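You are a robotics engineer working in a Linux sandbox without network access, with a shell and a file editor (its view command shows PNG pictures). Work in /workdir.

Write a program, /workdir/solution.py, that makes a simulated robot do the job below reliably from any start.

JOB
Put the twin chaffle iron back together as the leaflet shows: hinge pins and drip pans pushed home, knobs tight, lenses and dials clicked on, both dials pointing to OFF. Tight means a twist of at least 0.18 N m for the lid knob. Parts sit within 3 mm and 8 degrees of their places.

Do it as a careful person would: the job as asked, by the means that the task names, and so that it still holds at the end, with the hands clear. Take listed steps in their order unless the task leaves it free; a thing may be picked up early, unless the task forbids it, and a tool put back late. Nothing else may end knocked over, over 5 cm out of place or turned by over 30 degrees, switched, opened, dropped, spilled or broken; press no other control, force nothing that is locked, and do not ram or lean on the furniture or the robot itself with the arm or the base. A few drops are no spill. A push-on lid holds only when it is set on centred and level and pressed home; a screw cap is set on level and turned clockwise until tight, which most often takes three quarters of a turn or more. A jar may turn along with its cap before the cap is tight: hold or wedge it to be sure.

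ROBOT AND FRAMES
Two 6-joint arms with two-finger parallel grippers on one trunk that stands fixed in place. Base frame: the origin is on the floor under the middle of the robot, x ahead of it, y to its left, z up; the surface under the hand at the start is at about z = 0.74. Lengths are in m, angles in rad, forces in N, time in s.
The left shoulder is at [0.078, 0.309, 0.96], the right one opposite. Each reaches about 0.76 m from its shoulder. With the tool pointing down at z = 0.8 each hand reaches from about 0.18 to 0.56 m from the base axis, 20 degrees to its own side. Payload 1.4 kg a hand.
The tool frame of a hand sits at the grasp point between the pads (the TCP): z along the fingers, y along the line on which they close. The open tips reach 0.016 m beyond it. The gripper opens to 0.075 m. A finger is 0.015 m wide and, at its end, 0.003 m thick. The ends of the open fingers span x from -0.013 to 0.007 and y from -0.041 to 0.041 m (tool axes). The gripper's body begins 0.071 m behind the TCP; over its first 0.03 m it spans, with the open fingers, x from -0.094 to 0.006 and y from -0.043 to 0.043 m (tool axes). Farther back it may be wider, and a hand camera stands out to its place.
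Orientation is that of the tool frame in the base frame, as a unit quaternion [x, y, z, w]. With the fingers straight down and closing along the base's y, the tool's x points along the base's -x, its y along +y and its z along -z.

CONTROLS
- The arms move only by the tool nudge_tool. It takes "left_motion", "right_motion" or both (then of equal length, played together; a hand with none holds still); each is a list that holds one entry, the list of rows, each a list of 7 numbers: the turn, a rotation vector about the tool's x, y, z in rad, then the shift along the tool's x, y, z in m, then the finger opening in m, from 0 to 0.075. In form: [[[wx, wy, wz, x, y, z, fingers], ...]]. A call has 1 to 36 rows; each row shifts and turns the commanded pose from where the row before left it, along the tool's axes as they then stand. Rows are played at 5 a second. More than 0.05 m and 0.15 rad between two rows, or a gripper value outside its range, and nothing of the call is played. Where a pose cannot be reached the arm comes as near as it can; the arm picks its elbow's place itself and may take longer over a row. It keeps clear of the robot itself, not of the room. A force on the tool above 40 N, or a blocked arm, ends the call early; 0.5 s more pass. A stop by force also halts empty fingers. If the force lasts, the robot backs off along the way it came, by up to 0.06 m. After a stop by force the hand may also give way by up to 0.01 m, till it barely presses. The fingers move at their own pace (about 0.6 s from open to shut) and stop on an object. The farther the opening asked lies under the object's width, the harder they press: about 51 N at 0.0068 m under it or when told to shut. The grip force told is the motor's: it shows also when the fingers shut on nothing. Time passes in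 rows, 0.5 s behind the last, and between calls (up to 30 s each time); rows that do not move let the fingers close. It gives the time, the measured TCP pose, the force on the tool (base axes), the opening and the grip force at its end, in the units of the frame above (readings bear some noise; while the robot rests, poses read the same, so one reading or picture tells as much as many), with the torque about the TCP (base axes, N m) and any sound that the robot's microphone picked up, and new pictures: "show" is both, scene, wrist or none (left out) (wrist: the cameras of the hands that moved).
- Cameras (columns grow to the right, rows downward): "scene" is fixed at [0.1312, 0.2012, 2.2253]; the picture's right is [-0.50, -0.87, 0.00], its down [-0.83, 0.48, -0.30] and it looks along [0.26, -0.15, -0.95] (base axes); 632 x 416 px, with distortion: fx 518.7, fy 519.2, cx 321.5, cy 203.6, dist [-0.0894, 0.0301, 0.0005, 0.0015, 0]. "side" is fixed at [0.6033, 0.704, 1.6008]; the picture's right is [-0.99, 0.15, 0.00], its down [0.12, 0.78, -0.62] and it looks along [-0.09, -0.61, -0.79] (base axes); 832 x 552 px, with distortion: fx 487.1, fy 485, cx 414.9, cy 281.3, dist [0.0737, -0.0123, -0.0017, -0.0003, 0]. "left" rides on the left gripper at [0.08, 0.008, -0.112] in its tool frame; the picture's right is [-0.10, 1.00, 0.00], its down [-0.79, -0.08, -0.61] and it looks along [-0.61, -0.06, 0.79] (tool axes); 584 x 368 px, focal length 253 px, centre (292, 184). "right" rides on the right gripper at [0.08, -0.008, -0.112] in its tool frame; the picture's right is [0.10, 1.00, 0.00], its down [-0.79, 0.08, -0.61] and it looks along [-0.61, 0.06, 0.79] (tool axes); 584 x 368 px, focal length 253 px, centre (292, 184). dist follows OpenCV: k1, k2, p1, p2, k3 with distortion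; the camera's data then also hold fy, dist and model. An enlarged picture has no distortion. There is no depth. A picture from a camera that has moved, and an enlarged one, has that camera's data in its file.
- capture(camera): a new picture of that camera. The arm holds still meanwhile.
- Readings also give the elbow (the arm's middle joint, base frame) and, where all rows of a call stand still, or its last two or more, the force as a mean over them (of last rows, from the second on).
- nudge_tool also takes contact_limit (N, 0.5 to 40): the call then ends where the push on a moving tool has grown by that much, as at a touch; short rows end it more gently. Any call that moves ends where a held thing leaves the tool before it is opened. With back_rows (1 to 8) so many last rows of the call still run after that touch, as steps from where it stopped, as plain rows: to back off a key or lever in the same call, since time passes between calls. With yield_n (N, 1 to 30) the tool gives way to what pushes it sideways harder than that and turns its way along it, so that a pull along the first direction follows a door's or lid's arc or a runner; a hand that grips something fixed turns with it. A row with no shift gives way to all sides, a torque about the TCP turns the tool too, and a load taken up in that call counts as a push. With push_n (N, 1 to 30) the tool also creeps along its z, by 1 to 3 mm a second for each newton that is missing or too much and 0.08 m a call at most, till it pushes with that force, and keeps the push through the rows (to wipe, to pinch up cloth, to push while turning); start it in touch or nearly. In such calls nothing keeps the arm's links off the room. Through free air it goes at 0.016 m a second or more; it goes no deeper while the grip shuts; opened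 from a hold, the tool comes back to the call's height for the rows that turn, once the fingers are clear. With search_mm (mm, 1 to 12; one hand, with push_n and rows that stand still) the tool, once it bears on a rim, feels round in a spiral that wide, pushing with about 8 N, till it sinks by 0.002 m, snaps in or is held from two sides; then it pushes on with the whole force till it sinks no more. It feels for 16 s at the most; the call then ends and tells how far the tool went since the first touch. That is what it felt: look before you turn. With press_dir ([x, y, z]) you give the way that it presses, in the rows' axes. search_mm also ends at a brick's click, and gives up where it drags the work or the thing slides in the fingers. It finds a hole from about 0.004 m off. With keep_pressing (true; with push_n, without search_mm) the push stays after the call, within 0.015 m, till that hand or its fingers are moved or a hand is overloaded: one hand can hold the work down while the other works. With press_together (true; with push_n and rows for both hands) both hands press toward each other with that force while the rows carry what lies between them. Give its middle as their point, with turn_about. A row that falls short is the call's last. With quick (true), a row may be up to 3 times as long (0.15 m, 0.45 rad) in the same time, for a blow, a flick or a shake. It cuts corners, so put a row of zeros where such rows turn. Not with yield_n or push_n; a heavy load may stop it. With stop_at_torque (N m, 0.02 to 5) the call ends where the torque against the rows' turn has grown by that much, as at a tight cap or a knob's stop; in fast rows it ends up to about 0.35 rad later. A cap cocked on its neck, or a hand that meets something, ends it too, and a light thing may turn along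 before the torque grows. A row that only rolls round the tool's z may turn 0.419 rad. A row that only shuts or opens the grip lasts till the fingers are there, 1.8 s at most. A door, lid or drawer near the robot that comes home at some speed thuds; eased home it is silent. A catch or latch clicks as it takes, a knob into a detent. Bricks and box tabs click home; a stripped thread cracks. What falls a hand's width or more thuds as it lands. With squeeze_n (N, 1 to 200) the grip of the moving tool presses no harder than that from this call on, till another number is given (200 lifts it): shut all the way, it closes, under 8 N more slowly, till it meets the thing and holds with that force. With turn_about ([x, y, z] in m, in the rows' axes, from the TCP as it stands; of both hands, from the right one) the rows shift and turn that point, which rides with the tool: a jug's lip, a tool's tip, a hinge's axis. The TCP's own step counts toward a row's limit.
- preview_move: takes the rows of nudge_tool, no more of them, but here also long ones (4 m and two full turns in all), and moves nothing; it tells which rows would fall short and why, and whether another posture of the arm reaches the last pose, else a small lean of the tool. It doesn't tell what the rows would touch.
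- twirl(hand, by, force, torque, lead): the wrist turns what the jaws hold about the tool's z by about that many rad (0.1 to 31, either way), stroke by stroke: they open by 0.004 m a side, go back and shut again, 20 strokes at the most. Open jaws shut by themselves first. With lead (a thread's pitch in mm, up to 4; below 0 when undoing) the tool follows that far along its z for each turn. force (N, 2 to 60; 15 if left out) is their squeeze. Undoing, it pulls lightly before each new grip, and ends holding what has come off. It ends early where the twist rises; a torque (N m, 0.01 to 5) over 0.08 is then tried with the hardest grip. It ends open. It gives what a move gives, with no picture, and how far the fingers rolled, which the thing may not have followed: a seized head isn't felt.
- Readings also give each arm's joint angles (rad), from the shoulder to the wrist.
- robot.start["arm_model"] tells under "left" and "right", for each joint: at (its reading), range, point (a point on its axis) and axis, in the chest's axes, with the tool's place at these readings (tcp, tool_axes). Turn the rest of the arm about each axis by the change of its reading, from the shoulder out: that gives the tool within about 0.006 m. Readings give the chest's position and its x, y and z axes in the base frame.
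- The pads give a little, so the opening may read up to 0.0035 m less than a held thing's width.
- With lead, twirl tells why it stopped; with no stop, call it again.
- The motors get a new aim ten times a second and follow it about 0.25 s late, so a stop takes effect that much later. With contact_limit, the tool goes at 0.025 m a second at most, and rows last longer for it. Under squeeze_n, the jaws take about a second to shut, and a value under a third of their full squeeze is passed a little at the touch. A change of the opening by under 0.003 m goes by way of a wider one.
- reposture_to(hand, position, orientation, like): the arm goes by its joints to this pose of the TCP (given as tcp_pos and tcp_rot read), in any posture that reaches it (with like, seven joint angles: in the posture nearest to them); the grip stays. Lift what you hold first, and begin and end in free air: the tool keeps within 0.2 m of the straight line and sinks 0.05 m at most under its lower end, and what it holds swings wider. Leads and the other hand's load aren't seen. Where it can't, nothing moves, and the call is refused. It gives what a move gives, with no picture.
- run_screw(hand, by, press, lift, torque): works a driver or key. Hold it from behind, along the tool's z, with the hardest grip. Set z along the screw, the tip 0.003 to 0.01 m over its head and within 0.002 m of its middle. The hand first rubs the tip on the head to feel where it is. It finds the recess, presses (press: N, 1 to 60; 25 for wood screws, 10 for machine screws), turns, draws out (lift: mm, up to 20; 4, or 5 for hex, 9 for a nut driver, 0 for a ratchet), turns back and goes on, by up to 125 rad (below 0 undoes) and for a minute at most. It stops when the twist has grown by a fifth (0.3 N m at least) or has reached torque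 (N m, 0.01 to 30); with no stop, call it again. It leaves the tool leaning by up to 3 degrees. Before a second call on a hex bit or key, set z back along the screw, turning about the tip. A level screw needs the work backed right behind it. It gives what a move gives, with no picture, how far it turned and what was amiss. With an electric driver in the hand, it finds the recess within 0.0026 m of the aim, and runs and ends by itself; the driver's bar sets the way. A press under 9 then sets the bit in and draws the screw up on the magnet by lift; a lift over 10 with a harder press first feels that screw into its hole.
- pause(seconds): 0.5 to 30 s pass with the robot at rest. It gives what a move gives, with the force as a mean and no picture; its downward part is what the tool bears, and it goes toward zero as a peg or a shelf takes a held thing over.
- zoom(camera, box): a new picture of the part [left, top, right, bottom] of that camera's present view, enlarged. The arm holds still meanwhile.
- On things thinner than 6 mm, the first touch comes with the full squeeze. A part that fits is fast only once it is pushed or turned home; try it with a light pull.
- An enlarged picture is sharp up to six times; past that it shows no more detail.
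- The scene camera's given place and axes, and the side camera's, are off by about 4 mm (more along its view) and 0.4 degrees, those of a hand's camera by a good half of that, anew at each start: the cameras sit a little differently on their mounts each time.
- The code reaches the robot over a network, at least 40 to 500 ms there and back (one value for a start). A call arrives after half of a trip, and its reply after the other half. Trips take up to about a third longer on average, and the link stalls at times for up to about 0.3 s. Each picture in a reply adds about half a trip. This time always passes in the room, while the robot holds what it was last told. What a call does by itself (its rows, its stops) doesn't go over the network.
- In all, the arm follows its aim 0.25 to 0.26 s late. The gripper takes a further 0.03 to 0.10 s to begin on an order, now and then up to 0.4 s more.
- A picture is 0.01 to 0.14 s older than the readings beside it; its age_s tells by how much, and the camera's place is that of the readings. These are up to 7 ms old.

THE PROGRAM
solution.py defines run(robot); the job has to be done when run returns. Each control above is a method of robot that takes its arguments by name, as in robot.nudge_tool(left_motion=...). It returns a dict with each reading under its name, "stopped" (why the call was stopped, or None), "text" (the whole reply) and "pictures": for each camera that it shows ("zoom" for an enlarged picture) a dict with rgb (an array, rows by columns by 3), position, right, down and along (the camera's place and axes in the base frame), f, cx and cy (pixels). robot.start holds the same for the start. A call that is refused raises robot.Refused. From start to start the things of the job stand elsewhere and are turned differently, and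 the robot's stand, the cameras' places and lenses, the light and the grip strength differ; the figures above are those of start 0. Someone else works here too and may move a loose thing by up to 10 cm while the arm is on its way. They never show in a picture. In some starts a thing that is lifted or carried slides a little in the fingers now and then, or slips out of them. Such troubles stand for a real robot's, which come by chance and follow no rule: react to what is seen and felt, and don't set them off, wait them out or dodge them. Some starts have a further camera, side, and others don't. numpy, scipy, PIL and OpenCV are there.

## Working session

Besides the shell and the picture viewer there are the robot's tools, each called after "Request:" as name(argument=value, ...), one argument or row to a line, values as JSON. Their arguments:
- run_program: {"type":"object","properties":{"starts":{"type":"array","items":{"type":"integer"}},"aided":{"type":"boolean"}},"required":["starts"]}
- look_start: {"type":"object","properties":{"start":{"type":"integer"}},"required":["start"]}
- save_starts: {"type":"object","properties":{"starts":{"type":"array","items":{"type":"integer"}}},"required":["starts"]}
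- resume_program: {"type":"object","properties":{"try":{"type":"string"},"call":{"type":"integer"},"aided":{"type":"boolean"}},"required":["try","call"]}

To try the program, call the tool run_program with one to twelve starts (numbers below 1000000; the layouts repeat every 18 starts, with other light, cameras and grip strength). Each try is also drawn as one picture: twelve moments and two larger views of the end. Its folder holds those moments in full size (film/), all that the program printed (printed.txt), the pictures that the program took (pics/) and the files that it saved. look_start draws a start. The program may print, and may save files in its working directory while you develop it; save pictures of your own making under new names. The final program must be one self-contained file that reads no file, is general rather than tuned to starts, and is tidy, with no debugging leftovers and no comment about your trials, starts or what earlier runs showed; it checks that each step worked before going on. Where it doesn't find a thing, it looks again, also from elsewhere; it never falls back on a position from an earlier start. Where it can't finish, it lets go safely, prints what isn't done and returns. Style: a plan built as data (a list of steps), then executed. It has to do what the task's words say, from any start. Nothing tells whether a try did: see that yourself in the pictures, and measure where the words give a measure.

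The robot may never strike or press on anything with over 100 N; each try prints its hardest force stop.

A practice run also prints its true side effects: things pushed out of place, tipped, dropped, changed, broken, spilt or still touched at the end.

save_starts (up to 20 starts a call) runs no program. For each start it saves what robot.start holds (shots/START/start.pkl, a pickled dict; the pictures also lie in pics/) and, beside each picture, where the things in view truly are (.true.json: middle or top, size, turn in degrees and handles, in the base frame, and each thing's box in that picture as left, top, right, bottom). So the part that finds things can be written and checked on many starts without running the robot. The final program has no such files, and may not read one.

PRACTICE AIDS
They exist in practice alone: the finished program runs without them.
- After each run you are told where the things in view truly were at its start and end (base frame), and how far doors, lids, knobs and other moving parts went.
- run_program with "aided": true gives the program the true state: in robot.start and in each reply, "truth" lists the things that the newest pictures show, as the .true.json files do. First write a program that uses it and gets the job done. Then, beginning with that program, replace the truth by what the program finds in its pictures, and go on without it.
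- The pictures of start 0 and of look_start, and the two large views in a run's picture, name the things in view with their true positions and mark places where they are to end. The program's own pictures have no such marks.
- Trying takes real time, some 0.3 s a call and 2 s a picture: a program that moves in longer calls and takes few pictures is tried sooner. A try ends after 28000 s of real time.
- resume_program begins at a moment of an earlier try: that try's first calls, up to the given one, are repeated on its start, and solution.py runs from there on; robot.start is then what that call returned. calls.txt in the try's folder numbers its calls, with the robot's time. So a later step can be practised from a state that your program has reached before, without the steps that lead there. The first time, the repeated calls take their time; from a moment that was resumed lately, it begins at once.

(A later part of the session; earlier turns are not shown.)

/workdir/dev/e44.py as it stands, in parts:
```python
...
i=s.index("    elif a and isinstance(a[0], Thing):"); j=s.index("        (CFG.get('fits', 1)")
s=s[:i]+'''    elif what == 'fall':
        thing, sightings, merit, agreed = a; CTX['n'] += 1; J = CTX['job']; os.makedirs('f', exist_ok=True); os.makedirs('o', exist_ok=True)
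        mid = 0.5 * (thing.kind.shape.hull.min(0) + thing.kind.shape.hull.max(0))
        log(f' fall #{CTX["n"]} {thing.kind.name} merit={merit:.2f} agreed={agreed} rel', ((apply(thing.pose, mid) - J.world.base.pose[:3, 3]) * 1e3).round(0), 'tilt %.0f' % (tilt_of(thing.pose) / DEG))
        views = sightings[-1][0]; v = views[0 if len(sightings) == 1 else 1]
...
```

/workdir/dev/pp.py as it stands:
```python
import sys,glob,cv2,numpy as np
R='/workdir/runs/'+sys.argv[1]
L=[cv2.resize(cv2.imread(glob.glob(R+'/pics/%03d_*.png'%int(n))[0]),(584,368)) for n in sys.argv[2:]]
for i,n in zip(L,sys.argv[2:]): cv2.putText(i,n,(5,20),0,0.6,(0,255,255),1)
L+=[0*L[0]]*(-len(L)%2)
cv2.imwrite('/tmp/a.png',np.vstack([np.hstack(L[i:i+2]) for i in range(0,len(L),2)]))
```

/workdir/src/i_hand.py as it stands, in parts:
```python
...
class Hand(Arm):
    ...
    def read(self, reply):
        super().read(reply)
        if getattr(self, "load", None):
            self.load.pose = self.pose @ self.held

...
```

Request:
run_program(
  starts=[312,313,314,315,316,317,318,319,321,327],
  aided=false,
)

```text
start 312: the program ran to its end; ended at 1931 s after 1039 calls; force stops 0; side effects: none; picture: runs/050_start312/film.png
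truly, at the start (base frame, m): twin chaffle iron base middle [0.529, -0.057, 0.781], turned -91.0 degrees; heating ring middle [0.272, 0.257, 0.744], turned 79.0 degrees; lower waffle plate middle [0.411, 0.182, 0.748], turned -69.0 degrees; upper waffle plate middle [0.326, 0.384, 0.764], turned 89.0 degrees; teal iron lid middle [0.525, 0.4, 0.755], turned -17.0 degrees; hinge pin middle [0.544, 0.232, 0.748], turned 141.0 degrees; drip pan middle [0.641, 0.228, 0.75], turned 4.0 degrees; heating ring middle [0.315, -0.121, 0.744], turned 77.0 degrees; lower waffle plate middle [0.435, -0.289, 0.748], turned -89.0 degrees; upper waffle plate middle [0.28, -0.506, 0.764], turned -77.0 degrees; yellow iron lid middle [0.572, -0.49, 0.755], turned -82.0 degrees; hinge pin middle [0.349, -0.395, 0.748], turned -123.0 degrees; drip pan middle [0.617, -0.362, 0.75], turned 75.0 degrees; lid knob middle [0.294, 0.008, 0.75], turned 179.0 degrees; heat dial middle [0.236, -0.038, 0.749], turned 162.0 degrees; lamp lens middle [0.304, -0.219, 0.747], turned -93.0 degrees
truly, at the end (base frame, m): twin chaffle iron base middle [0.529, -0.057, 0.781], turned -91.0 degrees; heating ring middle [0.541, -0.132, 0.778], turned 24.0 degrees; lower waffle plate middle [0.527, 0.016, 0.792], turned -92.0 degrees; upper waffle plate middle [0.556, 0.015, 0.82], turned -90.0 degrees; teal iron lid middle [0.558, 0.016, 0.817], turned -90.0 degrees; hinge pin middle [0.62, 0.024, 0.811], turned -91.0 degrees; drip pan middle [0.443, 0.019, 0.76], turned -91.0 degrees; heating ring middle [0.546, 0.017, 0.778], turned 141.0 degrees; lower waffle plate middle [0.523, -0.131, 0.792], turned -92.0 degrees; upper waffle plate middle [0.55, -0.131, 0.82], turned -92.0 degrees; yellow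 iron lid middle [0.555, -0.131, 0.817], turned -91.0 degrees; hinge pin middle [0.617, -0.142, 0.811], turned 88.0 degrees; drip pan middle [0.439, -0.129, 0.76], turned -91.0 degrees; lid knob middle [0.54, -0.131, 0.843], turned 82.0 degrees; heat dial middle [0.444, -0.175, 0.783], turned -91.0 degrees; lamp lens middle [0.448, -0.027, 0.781], turned -28.0 degrees
Setback while trying to fit the heating ring (right): the heating ring is not where it was
The iron is put together.

start 313: the program ran to its end; ended at 1953 s after 1021 calls; force stops 0; side effects: none; picture: runs/050_start313/film.png
truly, at the start (base frame, m): twin chaffle iron base middle [0.534, -0.122, 0.781], turned -90.0 degrees; heating ring middle [0.35, -0.087, 0.744], turned -9.0 degrees; lower waffle plate middle [0.377, 0.125, 0.748], turned -117.0 degrees; upper waffle plate middle [0.379, 0.31, 0.764], turned -119.0 degrees; teal iron lid middle [0.554, 0.239, 0.755], turned -92.0 degrees; hinge pin middle [0.687, 0.021, 0.748], turned 0.0 degrees; drip pan middle [0.797, 0.203, 0.75], turned 169.0 degrees; heating ring middle [0.348, -0.177, 0.744], turned -110.0 degrees; lower waffle plate middle [0.446, -0.356, 0.748], turned -77.0 degrees; upper waffle plate middle [0.369, -0.529, 0.764], turned 18.0 degrees; yellow iron lid middle [0.556, -0.525, 0.755], turned -82.0 degrees; hinge pin middle [0.618, -0.329, 0.748], turned -140.0 degrees; drip pan middle [0.706, -0.502, 0.75], turned -89.0 degrees; lid knob middle [0.274, -0.201, 0.75], turned -47.0 degrees; heat dial middle [0.624, 0.126, 0.749], turned -52.0 degrees; lamp lens middle [0.288, -0.039, 0.747], turned -43.0 degrees
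truly, at the end (base frame, m): twin chaffle iron base middle [0.476, -0.176, 0.781], turned -89.0 degrees; heating ring middle [0.49, -0.101, 0.778], turned -79.0 degrees; lower waffle plate middle [0.47, -0.103, 0.792], turned -89.0 degrees; upper waffle plate middle [0.501, -0.101, 0.82], turned -90.0 degrees; teal iron lid middle [0.503, -0.101, 0.817], turned -89.0 degrees; hinge pin middle [0.567, -0.258, 0.811], turned 91.0 degrees; drip pan middle [0.388, -0.252, 0.76], turned -89.0 degrees; heating ring middle [0.491, -0.249, 0.778], turned 162.0 degrees; lower waffle plate middle [0.473, -0.251, 0.792], turned -91.0 degrees; upper waffle plate middle [0.501, -0.25, 0.82], turned -89.0 degrees; yellow iron lid middle [0.505, -0.25, 0.817], turned -89.0 degrees; hinge pin middle [0.565, -0.092, 0.811], turned -89.0 degrees; drip pan middle [0.387, -0.104, 0.76], turned -89.0 degrees; lid knob middle [0.491, -0.25, 0.843], turned -149.0 degrees; heat dial middle [0.395, -0.297, 0.783], turned -90.0 degrees; lamp lens middle [0.393, -0.149, 0.781], turned -4.0 degrees
The iron is put together.

start 314: the program ran to its end; ended at 1985 s after 901 calls; force stops 0; side effects: none; picture: runs/050_start314/film.png
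truly, at the start (base frame, m): twin chaffle iron base middle [0.471, -0.171, 0.781], turned -176.0 degrees; heating ring middle [0.218, 0.042, 0.744], turned -95.0 degrees; lower waffle plate middle [0.376, 0.121, 0.748], turned -89.0 degrees; upper waffle plate middle [0.325, 0.378, 0.764], turned -149.0 degrees; teal iron lid middle [0.699, 0.222, 0.755], turned -115.0 degrees; hinge pin middle [0.366, 0.233, 0.748], turned -60.0 degrees; drip pan middle [0.454, 0.002, 0.75], turned -103.0 degrees; heating ring middle [0.211, -0.313, 0.744], turned 135.0 degrees; lower waffle plate middle [0.35, -0.386, 0.748], turned -92.0 degrees; upper waffle plate middle [0.338, -0.592, 0.764], turned 175.0 degrees; yellow iron lid middle [0.571, -0.5, 0.755], turned -86.0 degrees; hinge pin middle [0.616, -0.356, 0.748], turned -9.0 degrees; drip pan middle [0.502, -0.362, 0.75], turned -156.0 degrees; lid knob middle [0.232, 0.214, 0.75], turned 53.0 degrees; heat dial middle [0.21, -0.059, 0.749], turned -61.0 degrees; lamp lens middle [0.218, -0.189, 0.747], turned 26.0 degrees
truly, at the end (base frame, m): twin chaffle iron base middle [0.471, -0.171, 0.781], turned -176.0 degrees; heating ring middle [0.546, -0.18, 0.778], turned 63.0 degrees; lower waffle plate middle [0.396, -0.172, 0.792], turned -175.0 degrees; upper waffle plate middle [0.397, -0.201, 0.82], turned -175.0 degrees; teal iron lid middle [0.546, -0.194, 0.817], turned -176.0 degrees; hinge pin middle [0.394, -0.267, 0.811], turned 3.0 degrees; drip pan middle [0.539, -0.078, 0.76], turned -176.0 degrees; heating ring middle [0.398, -0.19, 0.778], turned -163.0 degrees; lower waffle plate middle [0.545, -0.162, 0.792], turned -175.0 degrees; upper waffle plate middle [0.547, -0.191, 0.82], turned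 -175.0 degrees; yellow iron lid middle [0.398, -0.204, 0.817], turned -175.0 degrees; hinge pin middle [0.56, -0.256, 0.811], turned -176.0 degrees; drip pan middle [0.389, -0.089, 0.76], turned -176.0 degrees; lid knob middle [0.396, -0.191, 0.843], turned -6.0 degrees; heat dial middle [0.345, -0.098, 0.783], turned -175.0 degrees; lamp lens middle [0.437, -0.091, 0.781], turned -161.0 degrees
The iron is put together.

start 315: the program ran to its end; ended at 1982 s after 1078 calls; force stops 0; side effects: none; picture: runs/050_start315/film.png
truly, at the start (base frame, m): twin chaffle iron base middle [0.526, -0.011, 0.781], turned -91.0 degrees; heating ring middle [0.334, 0.239, 0.744], turned -164.0 degrees; lower waffle plate middle [0.482, 0.237, 0.748], turned -78.0 degrees; upper waffle plate middle [0.384, 0.446, 0.764], turned 0.0 degrees; teal iron lid middle [0.527, 0.423, 0.755], turned -9.0 degrees; hinge pin middle [0.737, 0.243, 0.748], turned 48.0 degrees; drip pan middle [0.726, 0.352, 0.75], turned -163.0 degrees; heating ring middle [0.37, -0.267, 0.744], turned -73.0 degrees; lower waffle plate middle [0.504, -0.263, 0.748], turned -93.0 degrees; upper waffle plate middle [0.357, -0.481, 0.764], turned -12.0 degrees; yellow iron lid middle [0.581, -0.417, 0.755], turned -98.0 degrees; hinge pin middle [0.671, -0.104, 0.748], turned -89.0 degrees; drip pan middle [0.745, -0.324, 0.75], turned 155.0 degrees; lid knob middle [0.312, 0.333, 0.75], turned 144.0 degrees; heat dial middle [0.374, -0.025, 0.749], turned 173.0 degrees; lamp lens middle [0.297, -0.124, 0.747], turned -83.0 degrees
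truly, at the end (base frame, m): twin chaffle iron base middle [0.502, 0.1, 0.781], turned -92.0 degrees; heating ring middle [0.52, 0.173, 0.778], turned -113.0 degrees; lower waffle plate middle [0.5, 0.174, 0.792], turned -92.0 degrees; upper waffle plate middle [0.528, 0.173, 0.82], turned -91.0 degrees; teal iron lid middle [0.532, 0.173, 0.817], turned -91.0 degrees; hinge pin middle [0.589, 0.014, 0.811], turned 89.0 degrees; drip pan middle [0.417, 0.178, 0.76], turned -92.0 degrees; heating ring middle [0.514, 0.025, 0.778], turned 11.0 degrees; lower waffle plate middle [0.495, 0.027, 0.792], turned -92.0 degrees; upper waffle plate middle [0.524, 0.024, 0.82], turned -91.0 degrees; yellow iron lid middle [0.528, 0.025, 0.817], turned -92.0 degrees; hinge pin middle [0.594, 0.18, 0.811], turned -92.0 degrees; drip pan middle [0.412, 0.029, 0.76], turned -92.0 degrees; lid knob middle [0.518, 0.173, 0.843], turned 179.0 degrees; heat dial middle [0.416, -0.017, 0.783], turned -93.0 degrees; lamp lens middle [0.421, 0.131, 0.781], turned 139.0 degrees
The iron is put together.

start 316: the program ran to its end; ended at 2047 s after 1135 calls; force stops 0; side effects: none; picture: runs/050_start316/film.png
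truly, at the start (base frame, m): twin chaffle iron base middle [0.534, -0.12, 0.781], turned -90.0 degrees; heating ring middle [0.31, 0.195, 0.744], turned 54.0 degrees; lower waffle plate middle [0.462, 0.156, 0.748], turned -83.0 degrees; upper waffle plate middle [0.353, 0.324, 0.764], turned -169.0 degrees; teal iron lid middle [0.577, 0.351, 0.755], turned -105.0 degrees; hinge pin middle [0.386, 0.033, 0.748], turned -56.0 degrees; drip pan middle [0.674, 0.152, 0.75], turned 120.0 degrees; heating ring middle [0.291, -0.363, 0.744], turned 82.0 degrees; lower waffle plate middle [0.531, -0.378, 0.748], turned -89.0 degrees; upper waffle plate middle [0.391, -0.521, 0.764], turned 16.0 degrees; yellow iron lid middle [0.64, -0.568, 0.755], turned -5.0 degrees; hinge pin middle [0.692, -0.134, 0.748], turned 46.0 degrees; drip pan middle [0.678, -0.355, 0.75], turned -102.0 degrees; lid knob middle [0.362, -0.052, 0.75], turned -129.0 degrees; heat dial middle [0.315, 0.006, 0.749], turned 56.0 degrees; lamp lens middle [0.432, -0.362, 0.747], turned -83.0 degrees
truly, at the end (base frame, m): twin chaffle iron base middle [0.464, -0.042, 0.781], turned -91.0 degrees; heating ring middle [0.481, 0.031, 0.778], turned -12.0 degrees; lower waffle plate middle [0.461, 0.032, 0.792], turned -91.0 degrees; upper waffle plate middle [0.491, 0.03, 0.82], turned -91.0 degrees; teal iron lid middle [0.494, 0.031, 0.817], turned -91.0 degrees; hinge pin middle [0.556, 0.039, 0.811], turned -91.0 degrees; drip pan middle [0.374, -0.113, 0.76], turned -91.0 degrees; heating ring middle [0.477, -0.117, 0.778], turned 59.0 degrees; lower waffle plate middle [0.459, -0.116, 0.792], turned -91.0 degrees; upper waffle plate middle [0.487, -0.117, 0.82], turned -91.0 degrees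; yellow iron lid middle [0.49, -0.116, 0.817], turned -91.0 degrees; hinge pin middle [0.552, -0.127, 0.811], turned 89.0 degrees; drip pan middle [0.378, 0.035, 0.76], turned -91.0 degrees; lid knob middle [0.481, 0.03, 0.843], turned -162.0 degrees; heat dial middle [0.385, 0.08, 0.783], turned -94.0 degrees; lamp lens middle [0.381, -0.068, 0.781], turned 114.0 degrees
The iron is put together.

start 317: the program ran to its end; ended at 2243 s after 1032 calls; force stops 0; side effects: none; picture: runs/050_start317/film.png
truly, at the start (base frame, m): twin chaffle iron base middle [0.534, -0.02, 0.781], turned -90.0 degrees; heating ring middle [0.542, 0.37, 0.744], turned 119.0 degrees; lower waffle plate middle [0.544, 0.201, 0.748], turned -93.0 degrees; upper waffle plate middle [0.389, 0.471, 0.764], turned -84.0 degrees; teal iron lid middle [0.694, 0.374, 0.755], turned -87.0 degrees; hinge pin middle [0.695, -0.095, 0.748], turned 131.0 degrees; drip pan middle [0.685, 0.227, 0.75], turned 9.0 degrees; heating ring middle [0.425, -0.372, 0.744], turned 163.0 degrees; lower waffle plate middle [0.472, -0.266, 0.748], turned -89.0 degrees; upper waffle plate middle [0.372, -0.477, 0.764], turned 89.0 degrees; yellow iron lid middle [0.647, -0.503, 0.755], turned -70.0 degrees; hinge pin middle [0.383, -0.138, 0.748], turned -65.0 degrees; drip pan middle [0.664, -0.249, 0.75], turned -178.0 degrees; lid knob middle [0.383, -0.006, 0.75], turned 18.0 degrees; heat dial middle [0.356, 0.333, 0.749], turned -177.0 degrees; lamp lens middle [0.317, -0.061, 0.747], turned -23.0 degrees
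truly, at the end (base frame, m): twin chaffle iron base middle [0.533, 0.006, 0.781], turned -91.0 degrees; heating ring middle [0.549, 0.08, 0.778], turned 111.0 degrees; lower waffle plate middle [0.531, 0.08, 0.792], turned -90.0 degrees; upper waffle plate middle [0.56, 0.079, 0.82], turned -90.0 degrees; teal iron lid middle [0.562, 0.079, 0.817], turned -90.0 degrees; hinge pin middle [0.622, -0.078, 0.811], turned 88.0 degrees; drip pan middle [0.444, -0.066, 0.76], turned -91.0 degrees; heating ring middle [0.546, -0.069, 0.778], turned -111.0 degrees; lower waffle plate middle [0.528, -0.068, 0.792], turned -91.0 degrees; upper waffle plate middle [0.557, -0.068, 0.82], turned -90.0 degrees; yellow iron lid middle [0.56, -0.068, 0.817], turned -90.0 degrees; hinge pin middle [0.624, 0.088, 0.811], turned -91.0 degrees; drip pan middle [0.446, 0.083, 0.76], turned -91.0 degrees; lid knob middle [0.55, 0.078, 0.843], turned 42.0 degrees; heat dial middle [0.453, 0.127, 0.783], turned -93.0 degrees; lamp lens middle [0.451, -0.021, 0.781], turned 40.0 degrees
Setback while trying to fit the lid knob (left): the lid knob (left) does not show in its place
The iron is put together.

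start 318: the program ran to its end; ended at 2021 s after 1065 calls; force stops 0; side effects: none; picture: runs/050_start318/film.png
truly, at the start (base frame, m): twin chaffle iron base middle [0.534, -0.02, 0.781], turned -90.0 degrees; heating ring middle [0.375, 0.119, 0.744], turned 171.0 degrees; lower waffle plate middle [0.526, 0.216, 0.748], turned 93.0 degrees; upper waffle plate middle [0.408, 0.416, 0.764], turned 29.0 degrees; teal iron lid middle [0.638, 0.396, 0.755], turned 151.0 degrees; hinge pin middle [0.342, 0.209, 0.748], turned 158.0 degrees; drip pan middle [0.79, 0.266, 0.75], turned 76.0 degrees; heating ring middle [0.318, -0.282, 0.744], turned 73.0 degrees; lower waffle plate middle [0.471, -0.274, 0.748], turned -3.0 degrees; upper waffle plate middle [0.382, -0.441, 0.764], turned -119.0 degrees; yellow iron lid middle [0.705, -0.462, 0.755], turned 16.0 degrees; hinge pin middle [0.69, -0.208, 0.748], turned -129.0 degrees; drip pan middle [0.657, -0.316, 0.75], turned -87.0 degrees; lid knob middle [0.302, -0.135, 0.75], turned -135.0 degrees; heat dial middle [0.372, 0.025, 0.749], turned -104.0 degrees; lamp lens middle [0.343, -0.06, 0.747], turned 80.0 degrees
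truly, at the end (base frame, m): twin chaffle iron base middle [0.534, -0.02, 0.781], turned -90.0 degrees; heating ring middle [0.549, 0.054, 0.778], turned -134.0 degrees; lower waffle plate middle [0.531, -0.095, 0.792], turned -90.0 degrees; upper waffle plate middle [0.561, 0.053, 0.82], turned -90.0 degrees; teal iron lid middle [0.563, 0.053, 0.817], turned -90.0 degrees; hinge pin middle [0.624, 0.063, 0.811], turned -89.0 degrees; drip pan middle [0.446, -0.095, 0.76], turned -90.0 degrees; heating ring middle [0.549, -0.093, 0.778], turned 26.0 degrees; lower waffle plate middle [0.529, 0.053, 0.792], turned -90.0 degrees; upper waffle plate middle [0.559, -0.094, 0.82], turned -90.0 degrees; yellow iron lid middle [0.562, -0.093, 0.817], turned -89.0 degrees; hinge pin middle [0.624, -0.103, 0.811], turned 89.0 degrees; drip pan middle [0.446, 0.055, 0.76], turned -90.0 degrees; lid knob middle [0.549, -0.094, 0.843], turned 107.0 degrees; heat dial middle [0.452, 0.1, 0.783], turned -92.0 degrees; lamp lens middle [0.452, 0.008, 0.781], turned -79.0 degrees
Setback while trying to fit the lower plate (right): the lower plate is not where it was
The iron is put together.

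start 319: the program ran to its end; ended at 2355 s after 1252 calls; force stops 0; side effects: none; picture: runs/050_start319/film.png
truly, at the start (base frame, m): twin chaffle iron base middle [0.527, 0.068, 0.781], turned -89.0 degrees; heating ring middle [0.361, 0.255, 0.744], turned 178.0 degrees; lower waffle plate middle [0.544, 0.337, 0.748], turned -5.0 degrees; upper waffle plate middle [0.312, 0.531, 0.764], turned 2.0 degrees; teal iron lid middle [0.518, 0.522, 0.755], turned -153.0 degrees; hinge pin middle [0.767, 0.393, 0.748], turned -89.0 degrees; drip pan middle [0.693, 0.268, 0.75], turned -177.0 degrees; heating ring middle [0.366, -0.124, 0.744], turned 177.0 degrees; lower waffle plate middle [0.571, -0.162, 0.748], turned -84.0 degrees; upper waffle plate middle [0.417, -0.397, 0.764], turned -11.0 degrees; yellow iron lid middle [0.561, -0.399, 0.755], turned -2.0 degrees; hinge pin middle [0.688, -0.001, 0.748], turned 140.0 degrees; drip pan middle [0.724, -0.256, 0.75], turned 136.0 degrees; lid knob middle [0.369, -0.041, 0.75], turned 69.0 degrees; heat dial middle [0.328, 0.174, 0.749], turned -158.0 degrees; lamp lens middle [0.386, 0.423, 0.747], turned -170.0 degrees
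truly, at the end (base frame, m): twin chaffle iron base middle [0.434, -0.112, 0.781], turned -88.0 degrees; heating ring middle [0.447, -0.037, 0.778], turned -86.0 degrees; lower waffle plate middle [0.432, -0.187, 0.792], turned -90.0 degrees; upper waffle plate middle [0.461, -0.184, 0.82], turned -88.0 degrees; teal iron lid middle [0.461, -0.036, 0.817], turned -88.0 degrees; hinge pin middle [0.522, -0.027, 0.811], turned -89.0 degrees; drip pan middle [0.344, -0.04, 0.76], turned -88.0 degrees; heating ring middle [0.451, -0.185, 0.778], turned -144.0 degrees; lower waffle plate middle [0.428, -0.039, 0.792], turned -88.0 degrees; upper waffle plate middle [0.457, -0.036, 0.82], turned -89.0 degrees; yellow iron lid middle [0.464, -0.185, 0.817], turned -88.0 degrees; hinge pin middle [0.526, -0.192, 0.811], turned 91.0 degrees; drip pan middle [0.348, -0.187, 0.76], turned -88.0 degrees; lid knob middle [0.451, -0.185, 0.843], turned -75.0 degrees; heat dial middle [0.349, 0.006, 0.783], turned -90.0 degrees; lamp lens middle [0.353, -0.142, 0.781], turned 161.0 degrees
Setback while trying to fit the heating ring (right): the heating ring is not where it was
Setback while trying to bring the base within reach: the left arm was stopped: stopped in row 7 (left hand): the arm was blocked; the commanded pose is now the measured one
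Setback while trying to bring the base within reach: the left arm was stopped: stopped in row 5 (left hand): the held thing left the tool; the commanded pose is now the measured one
Setback while trying to bring the base within reach: the left arm was stopped: stopped in row 6 (left hand): the arm was blocked; the commanded pose is now the measured one
Setback while trying to bring the base within reach: the right arm was stopped: stopped in row 6 (right hand): the arm was blocked; the commanded pose is now the measured one
The iron is put together.

start 321: the program ran to its end; ended at 2049 s after 1076 calls; force stops 0; side effects: none; picture: runs/050_start321/film.png
truly, at the start (base frame, m): twin chaffle iron base middle [0.533, 0.016, 0.781], turned -92.0 degrees; heating ring middle [0.324, 0.288, 0.744], turned -162.0 degrees; lower waffle plate middle [0.479, 0.268, 0.748], turned -93.0 degrees; upper waffle plate middle [0.423, 0.431, 0.764], turned 139.0 degrees; teal iron lid middle [0.722, 0.438, 0.755], turned 123.0 degrees; hinge pin middle [0.688, -0.011, 0.748], turned 57.0 degrees; drip pan middle [0.658, 0.289, 0.75], turned -102.0 degrees; heating ring middle [0.325, -0.216, 0.744], turned 23.0 degrees; lower waffle plate middle [0.451, -0.226, 0.748], turned -89.0 degrees; upper waffle plate middle [0.379, -0.374, 0.764], turned 23.0 degrees; yellow iron lid middle [0.573, -0.383, 0.755], turned 80.0 degrees; hinge pin middle [0.701, -0.347, 0.748], turned -47.0 degrees; drip pan middle [0.709, -0.237, 0.75], turned -95.0 degrees; lid knob middle [0.3, 0.171, 0.75], turned 32.0 degrees; heat dial middle [0.392, 0.038, 0.749], turned 178.0 degrees; lamp lens middle [0.291, 0.113, 0.747], turned 62.0 degrees
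truly, at the end (base frame, m): twin chaffle iron base middle [0.527, 0.247, 0.781], turned -93.0 degrees; heating ring middle [0.546, 0.319, 0.778], turned -118.0 degrees; lower waffle plate middle [0.527, 0.32, 0.792], turned -93.0 degrees; upper waffle plate middle [0.556, 0.32, 0.82], turned -93.0 degrees; teal iron lid middle [0.559, 0.319, 0.817], turned -92.0 degrees; hinge pin middle [0.613, 0.159, 0.811], turned 87.0 degrees; drip pan middle [0.443, 0.326, 0.76], turned -93.0 degrees; heating ring middle [0.538, 0.171, 0.778], turned -34.0 degrees; lower waffle plate middle [0.52, 0.173, 0.792], turned -93.0 degrees; upper waffle plate middle [0.549, 0.172, 0.82], turned -93.0 degrees; yellow iron lid middle [0.551, 0.172, 0.817], turned -93.0 degrees; hinge pin middle [0.621, 0.325, 0.811], turned -92.0 degrees; drip pan middle [0.436, 0.176, 0.76], turned -93.0 degrees; lid knob middle [0.546, 0.32, 0.843], turned 54.0 degrees; heat dial middle [0.439, 0.131, 0.783], turned -91.0 degrees; lamp lens middle [0.447, 0.279, 0.781], turned 39.0 degrees
The iron is put together.

start 327: the program ran to its end; ended at 2111 s after 1134 calls; force stops 0; side effects: none; picture: runs/050_start327/film.png
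truly, at the start (base frame, m): twin chaffle iron base middle [0.579, 0.024, 0.781], turned 0.0 degrees; heating ring middle [0.356, 0.052, 0.744], turned 16.0 degrees; lower waffle plate middle [0.473, 0.311, 0.748], turned -84.0 degrees; upper waffle plate middle [0.358, 0.5, 0.764], turned 13.0 degrees; teal iron lid middle [0.688, 0.496, 0.755], turned -106.0 degrees; hinge pin middle [0.458, 0.198, 0.748], turned 12.0 degrees; drip pan middle [0.665, 0.329, 0.75], turned 13.0 degrees; heating ring middle [0.339, -0.252, 0.744], turned -10.0 degrees; lower waffle plate middle [0.509, -0.221, 0.748], turned 19.0 degrees; upper waffle plate middle [0.423, -0.45, 0.764], turned 10.0 degrees; yellow iron lid middle [0.688, -0.426, 0.755], turned -151.0 degrees; hinge pin middle [0.408, -0.331, 0.748], turned -174.0 degrees; drip pan middle [0.64, -0.246, 0.75], turned -179.0 degrees; lid knob middle [0.534, 0.185, 0.75], turned -50.0 degrees; heat dial middle [0.383, -0.06, 0.749], turned 3.0 degrees; lamp lens middle [0.32, 0.212, 0.747], turned 67.0 degrees
truly, at the end (base frame, m): twin chaffle iron base middle [0.579, 0.024, 0.781], turned 0.0 degrees; heating ring middle [0.505, 0.038, 0.778], turned 101.0 degrees; lower waffle plate middle [0.654, 0.018, 0.792], turned -1.0 degrees; teal iron lid middle [0.505, 0.052, 0.817], turned 0.0 degrees; hinge pin middle [0.496, 0.115, 0.811], turned -1.0 degrees; drip pan middle [0.505, -0.064, 0.76], turned 0.0 degrees; heating ring middle [0.654, 0.037, 0.778], turned 43.0 degrees; lower waffle plate middle [0.505, 0.02, 0.792], turned 0.0 degrees; upper waffle plate middle [0.652, 0.046, 0.82], turned -2.0 degrees; yellow iron lid middle [0.653, 0.05, 0.817], turned 0.0 degrees; hinge pin middle [0.666, 0.112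, 0.811], turned 179.0 degrees; drip pan middle [0.652, -0.065, 0.76], turned 0.0 degrees; lid knob middle [0.505, 0.037, 0.843], turned -95.0 degrees; heat dial middle [0.458, -0.057, 0.783], turned -1.0 degrees; lamp lens middle [0.606, -0.058, 0.781], turned 20.0 degrees; lid knob middle [0.652, 0.036, 0.843], turned -121.0 degrees
The iron is put together.
```

```bash
cd /workdir; cat > dev/chk.py <<'E'
import math,sys
S={'r':(74,14),'l':(74,-4.2),'u':(74,24),'d':(74,27.5),'p':(83,90),'n':(74,-88),'k':(74,14),'a':(120,-82),'e':(28,-82)}
N=dict(r='ring',l='lower',u='upper',d='lid',p='pin',n='pan',k='knob',a='dial',e='lens')
for line in sys.stdin:
    if not line.strip(): continue
    head,*items=line.split(';'); s,bx,by,yaw=map(float,head.split())
    P=[(i.split()[0],*map(float,i.split()[1:])) for i in items]
    def errs(a):
        c,n=math.cos(math.radians(a)),math.sin(math.radians(a)); o=[]
        for k,x,y,t in P:
            u,v=c*(x-bx)+n*(y-by),-n*(x-bx)+c*(y-by)
            o.append((round(math.hypot(abs(u)-S[k][0],v-S[k][1]),1),N[k],round(u,1),round(v,1)))
        return o
    a=min((yaw+d/10 for d in range(-5,6)),key=lambda a:sum(e[0]**2 for e in errs(a)))
    print(int(s),sorted(errs(a))[::-1][:3],'worst turn',max(abs((t-yaw+90)%180-90) for k,x,y,t in P if k in 'ludpna'))
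E
python3 dev/chk.py <<'E'
312 529 -57 -91;r 541 -132 0;l 527 16 -92;u 556 15 -90;d 558 16 -90;p 620 24 -91;n 443 19 -91;r 546 17 0;l 523 -131 -92;u 550 -131 -92;d 555 -131 -91;p 617 -142 88;n 439 -129 -91;k 540 -131 0;a 444 -175 -91;e 448 -27 0
313 476 -176 -89;r 490 -101 0;l 470 -103 -89;u 501 -101 -90;d 503 -101 -89;p 567 -258 91;n 388 -252 -89;r 491 -249 0;l 473 -251 -91;u 501 -250 -89;d 505 -250 -89;p 565 -92 -89;n 387 -104 -89;k 491 -250 0;a 395 -297 -90;e 393 -149 0
314 471 -171 -176;r 546 -180 0;l 396 -172 -175;u 397 -201 -175;d 546 -194 -176;p 394 -267 3;n 539 -78 -176;r 398 -190 0;l 545 -162 -175;u 547 -191 -175;d 398 -204 -175;p 560 -256 -176;n 389 -89 -176;k 396 -191 0;a 345 -98 -175;e 437 -91 0
315 502 100 -92;r 520 173 0;l 500 174 -92;u 528 173 -91;d 532 173 -91;p 589 14 89;n 417 178 -92;r 514 25 0;l 495 27 -92;u 524 24 -91;d 528 25 -92;p 594 180 -92;n 412 29 -92;k 518 173 0;a 416 -17 -93;e 421 131 0
316 464 -42 -91;r 481 31 0;l 461 32 -91;u 491 30 -91;d 494 31 -91;p 556 39 -91;n 374 -113 -91;r 477 -117 0;l 459 -116 -91;u 487 -117 -91;d 490 -116 -91;p 552 -127 89;n 378 35 -91;k 481 30 0;a 385 80 -94;e 381 -68 0
317 533 6 -91;r 549 80 0;l 531 80 -90;u 560 79 -90;d 562 79 -90;p 622 -78 88;n 444 -66 -91;r 546 -69 0;l 528 -68 -91;u 557 -68 -90;d 560 -68 -90;p 624 88 -91;n 446 83 -91;k 550 78 0;a 453 127 -93;e 451 -21 0
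318 534 -20 -90;r 549 54 0;l 531 -95 -90;u 561 53 -90;d 563 53 -90;p 624 63 -89;n 446 -95 -90;r 549 -93 0;l 529 53 -90;u 559 -94 -90;d 562 -93 -89;p 624 -103 89;n 446 55 -90;k 549 -94 0;a 452 100 -92;e 452 8 0
319 434 -112 -88;r 447 -37 0;l 432 -187 -90;u 461 -184 -88;d 461 -36 -88;p 522 -27 -89;n 344 -40 -88;r 451 -185 0;l 428 -39 -88;u 457 -36 -89;d 464 -185 -88;p 526 -192 91;n 348 -187 -88;k 451 -185 0;a 349 6 -90;e 353 -142 0
321 527 247 -93;r 546 319 0;l 527 320 -93;u 556 320 -93;d 559 319 -92;p 613 159 87;n 443 326 -93;r 538 171 0;l 520 173 -93;u 549 172 -93;d 551 172 -93;p 621 325 -92;n 436 176 -93;k 546 320 0;a 439 131 -91;e 447 279 0
327 579 24 0;r 505 38 0;l 654 18 -1;d 505 52 0;p 496 115 -1;n 505 -64 0;r 654 37 0;l 505 20 0;u 652 46 -2;d 653 50 0;p 666 112 179;n 652 -65 0;k 505 37 0;a 458 -57 -1;e 606 -58 0;k 652 36 0
E
ls runs/050_start327/pics | grep png | sort -n | sed 's/.png//' | tr '\n' ' ' | sed 's/[0-9]*_zoom //g' | cut -c1-4000; tail -32 runs/050_start327/calls.txt | paste - - - -; ls runs/050_start327/pics | grep png | sort -n | tail -24 | tr '\n' ' '
```

```text
312 [(1.7, 'upper', -72.7, 25.1), (1.2, 'upper', 73.4, 22.9), (1.2, 'pin', -83.4, 88.8)] worst turn 1.0
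313 [(2.0, 'upper', -74.7, 25.9), (1.3, 'pan', 74.9, -88.9), (1.3, 'lower', -73.1, -5.1)] worst turn 2.0
314 [(2.3, 'knob', 76.2, 14.7), (2.1, 'upper', 75.9, 24.8), (2.1, 'pan', 76.1, -87.5)] worst turn 1.0
315 [(1.5, 'ring', -73.6, 15.4), (1.3, 'upper', 75.2, 24.6), (1.1, 'lid', 74.0, 28.6)] worst turn 1.0
316 [(1.9, 'knob', -72.4, 15.1), (1.7, 'upper', -72.7, 25.1), (1.2, 'ring', -73.4, 15.1)] worst turn 3.0
317 [(2.4, 'knob', -72.3, 15.7), (1.8, 'upper', -73.5, 25.7), (1.5, 'pan', -75.5, -88.3)] worst turn 2.0
318 [(3.2, 'upper', -73.0, 27.0), (1.8, 'lid', -73.0, 29.0), (1.6, 'lower', 75.0, -3.0)] worst turn 2.0
319 [(1.9, 'lid', -75.3, 29.0), (1.7, 'upper', 72.7, 25.1), (1.7, 'upper', -75.4, 25.0)] worst turn 2.0
321 [(1.8, 'upper', 73.8, 25.8), (1.7, 'ring', -72.9, 15.3), (1.7, 'pan', 75.5, -87.3)] worst turn 2.0
327 [(3.5, 'pin', 86.2, 88.8), (1.8, 'upper', 72.8, 22.6), (1.8, 'knob', 72.9, 12.6)] worst turn 2.0
000_left 000_right 000_scene 000_side 003_scene 017_left 020_left 023_left 026_left 029_left 036_right 039_right 042_right 045_right 048_right 055_left 059_left 063_left 068_left 072_left 081_left 084_left 088_left 094_left 099_left 104_left 113_left 121_right 124_right 129_right 133_right 136_right 145_right 153_left 156_left 160_left 166_left 178_right 181_right 185_right 191_right 194_right 204_right 210_left 213_left 217_left 222_left 226_left 234_left 240_right 243_right 247_right 252_right 263_left 266_left 270_left 274_left 279_left 307_left 310_left 313_left 320_left 324_left 333_left 336_left 341_left 345_left 349_left 359_left 365_right 369_right 373_right 377_right 384_right 387_right 391_right 396_right 399_right 409_right 416_left 419_left 422_left 427_left 433_left 437_left 449_left 452_left 455_left 460_left 465_left 469_left 477_left 482_left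 493_left 495_left 501_right 504_right 508_right 512_right 523_left 526_left 532_left 537_left 543_left 549_left 554_left 564_left 566_left 569_left 573_left 586_left 588_left 591_left 594_left 598_left 602_left 605_left 613_left 654_left 661_left 668_left 671_left 674_left 677_left 681_left 684_left 687_left 692_left 697_left 700_left 706_left 711_left 715_left 724_left 760_left 812_left 834_left 859_left 865_left 871_left 880_left 883_left 886_left 889_left 895_left 898_left 901_left 905_left 908_left 911_left 916_left 922_right 925_right 929_right 933_right 936_right 947_right 950_right 957_right 961_right 964_right 974_right 977_right 981_right 985_right 988_right 1004_right 1007_right 1011_right 1016_right 1020_right 1038_left 1041_left 1045_left 1050_left 1055_left 1069_left 1081_left 1094_right 1104_right 1108_right 1111_right 1116_right 1120_right 1130_right 1133_right 1139_right 1143_right 1148_right 1160_right 1172_right 1195_left 
1103 2058.1 s nudge_tool	1104 2059.5 s nudge_tool	1105 2061.2 s nudge_tool	1106 2063.2 s nudge_tool
1107 2063.4 s capture	1108 2063.7 s zoom	1109 2071.8 s nudge_tool	1110 2076.7 s nudge_tool
1111 2076.8 s zoom	1112 2077.0 s zoom	1113 2077.5 s zoom	1114 2077.8 s zoom
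1115 2078.2 s zoom	1116 2078.4 s zoom	1117 2078.9 s zoom	1118 2079.1 s zoom
1119 2079.5 s zoom	1120 2079.8 s zoom	1121 2080.2 s zoom	1122 2080.4 s zoom
1123 2080.8 s zoom	1124 2081.0 s zoom	1125 2081.4 s zoom	1126 2081.6 s zoom
1127 2089.9 s nudge_tool	1128 2093.9 s nudge_tool	1129 2094.1 s capture	1130 2094.3 s zoom
1131 2095.6 s nudge_tool	1132 2098.5 s nudge_tool	1133 2106.4 s nudge_tool	1134 2110.7 s nudge_tool
1148_right.png 1149_zoom.png 1160_right.png 1161_zoom.png 1172_right.png 1173_zoom.png 1177_zoom.png 1178_zoom.png 1179_zoom.png 1180_zoom.png 1181_zoom.png 1182_zoom.png 1183_zoom.png 1184_zoom.png 1185_zoom.png 1186_zoom.png 1187_zoom.png 1188_zoom.png 1189_zoom.png 1190_zoom.png 1191_zoom.png 1192_zoom.png 1195_left.png 1196_zoom.png 
```

```bash
cd /workdir; python3 dev/pp.py 050_start327 555 565 567 574 587 589 606 614 1184 1196; ls runs/050_start327/pics | grep png | sort -n | awk -F_ '$1>=520 && $1<=660' | tr '\n' ' '; cd runs; for d in 04[0-5]_start*; do grep "TRUTH " $d/log.txt | tail -1 | python3 -c "
import sys,re
s=sys.stdin.read(); o=re.findall(r'(upper plate|lid|pin)\((-?\d+),(-?\d+),(-?\d+)\|',s)
if len(o)>4: print('$d',' '.join(f'{n[0]}({x},{y})' for n,x,y,z in sorted(o)))"; done
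```

```text
523_left.png 524_zoom.png 526_left.png 527_zoom.png 532_left.png 533_zoom.png 537_left.png 538_zoom.png 543_left.png 544_zoom.png 549_left.png 550_zoom.png 554_left.png 555_zoom.png 564_left.png 565_zoom.png 566_left.png 567_zoom.png 569_left.png 570_zoom.png 573_left.png 574_zoom.png 586_left.png 587_zoom.png 588_left.png 589_zoom.png 591_left.png 592_zoom.png 594_left.png 595_zoom.png 598_left.png 599_zoom.png 602_left.png 603_zoom.png 605_left.png 606_zoom.png 613_left.png 614_zoom.png 654_left.png 655_zoom.png 040_start36 l(-74,27) l(74,29) p(-83,89) p(83,91) u(-75,24) u(75,26)
040_start37 l(-73,27) l(74,28) p(-83,89) p(82,91) u(-74,25) u(73,25)
040_start38 l(-74,27) l(75,29) p(-83,89) p(83,89) u(-73,23) u(75,24)
040_start39 l(-74,27) l(74,28) p(-83,90) p(82,91) u(-75,23) u(73,26)
040_start40 l(-75,27) l(73,28) p(-83,89) p(83,90) u(-74,22) u(75,26)
040_start41 l(-74,26) l(74,28) p(-84,89) p(83,90) u(-74,22) u(75,25)
040_start42 l(-74,29) l(74,27) p(-83,89) p(83,89) u(-74,26) u(74,23)
040_start43 l(-74,28) l(74,30) p(-83,90) p(82,92) u(-74,25) u(74,27)
040_start44 l(-74,28) l(73,27) p(-83,91) p(83,90) u(-74,25) u(73,24)
041_start45 l(-73,28) l(74,28) p(-83,92) p(84,90) u(-73,26) u(73,25)
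041_start46 l(-74,28) l(73,27) p(-82,90) p(84,88) u(-74,24) u(74,24)
041_start47 l(-74,28) l(74,28) p(-84,90) p(83,90) u(-73,26) u(74,24)
041_start48 l(-74,28) l(74,28) p(-83,89) p(83,90) u(-73,26) u(73,24)
041_start49 l(-74,29) l(73,29) p(-84,90) p(82,90) u(-75,25) u(73,24)
041_start50 l(-73,28) l(75,28) p(-82,90) p(84,90) u(-73,24) u(75,25)
041_start51 l(-74,29) l(74,28) p(-82,91) p(83,89) u(-74,26) u(73,25)
041_start52 l(-73,28) l(74,27) p(-83,89) p(83,89) u(-73,25) u(74,23)
041_start53 l(-74,29) l(73,27) p(-82,91) p(83,89) u(-74,25) u(74,24)
041_start58 l(-74,29) l(75,26) p(-83,90) p(84,89) u(-74,24) u(75,24)
041_start59 l(-75,26) l(74,29) p(-84,89) p(82,90) u(-74,24) u(74,26)
041_start61 l(-75,28) l(74,28) p(-84,90) p(82,90) u(-75,24) u(73,24)
045_start101 l(-73,28) l(74,27) p(-82,89) p(84,89) u(-73,25) u(74,24)
045_start103 l(-74,28) l(75,28) p(-82,91) p(84,90) u(-74,23) u(76,25)
045_start105 l(-74,28) l(74,28) p(-82,92) p(106,94) u(-74,26) u(73,25)
045_start107 l(-74,27) l(74,28) p(-83,91) p(83,89) u(-74,24) u(74,25)
045_start108 l(-74,27) l(74,28) p(-82,91) p(83,89) u(-74,23) u(73,24)
045_start206 l(-73,27) l(74,28) p(-83,90) p(83,90) u(-73,25) u(75,26)grep: 043_start100/log.txt: No such file or directory
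grep: 043_start101/log.txt: No such file or directory
grep: 043_start102/log.txt: No such file or directory
grep: 043_start103/log.txt: No such file or directory
grep: 043_start104/log.txt: No such file or directory
grep: 043_start105/log.txt: No such file or directory
grep: 043_start106/log.txt: No such file or directory
grep: 043_start107/log.txt: No such file or directory
grep: 043_start108/log.txt: No such file or directory
grep: 043_start109/log.txt: No such file or directory
```

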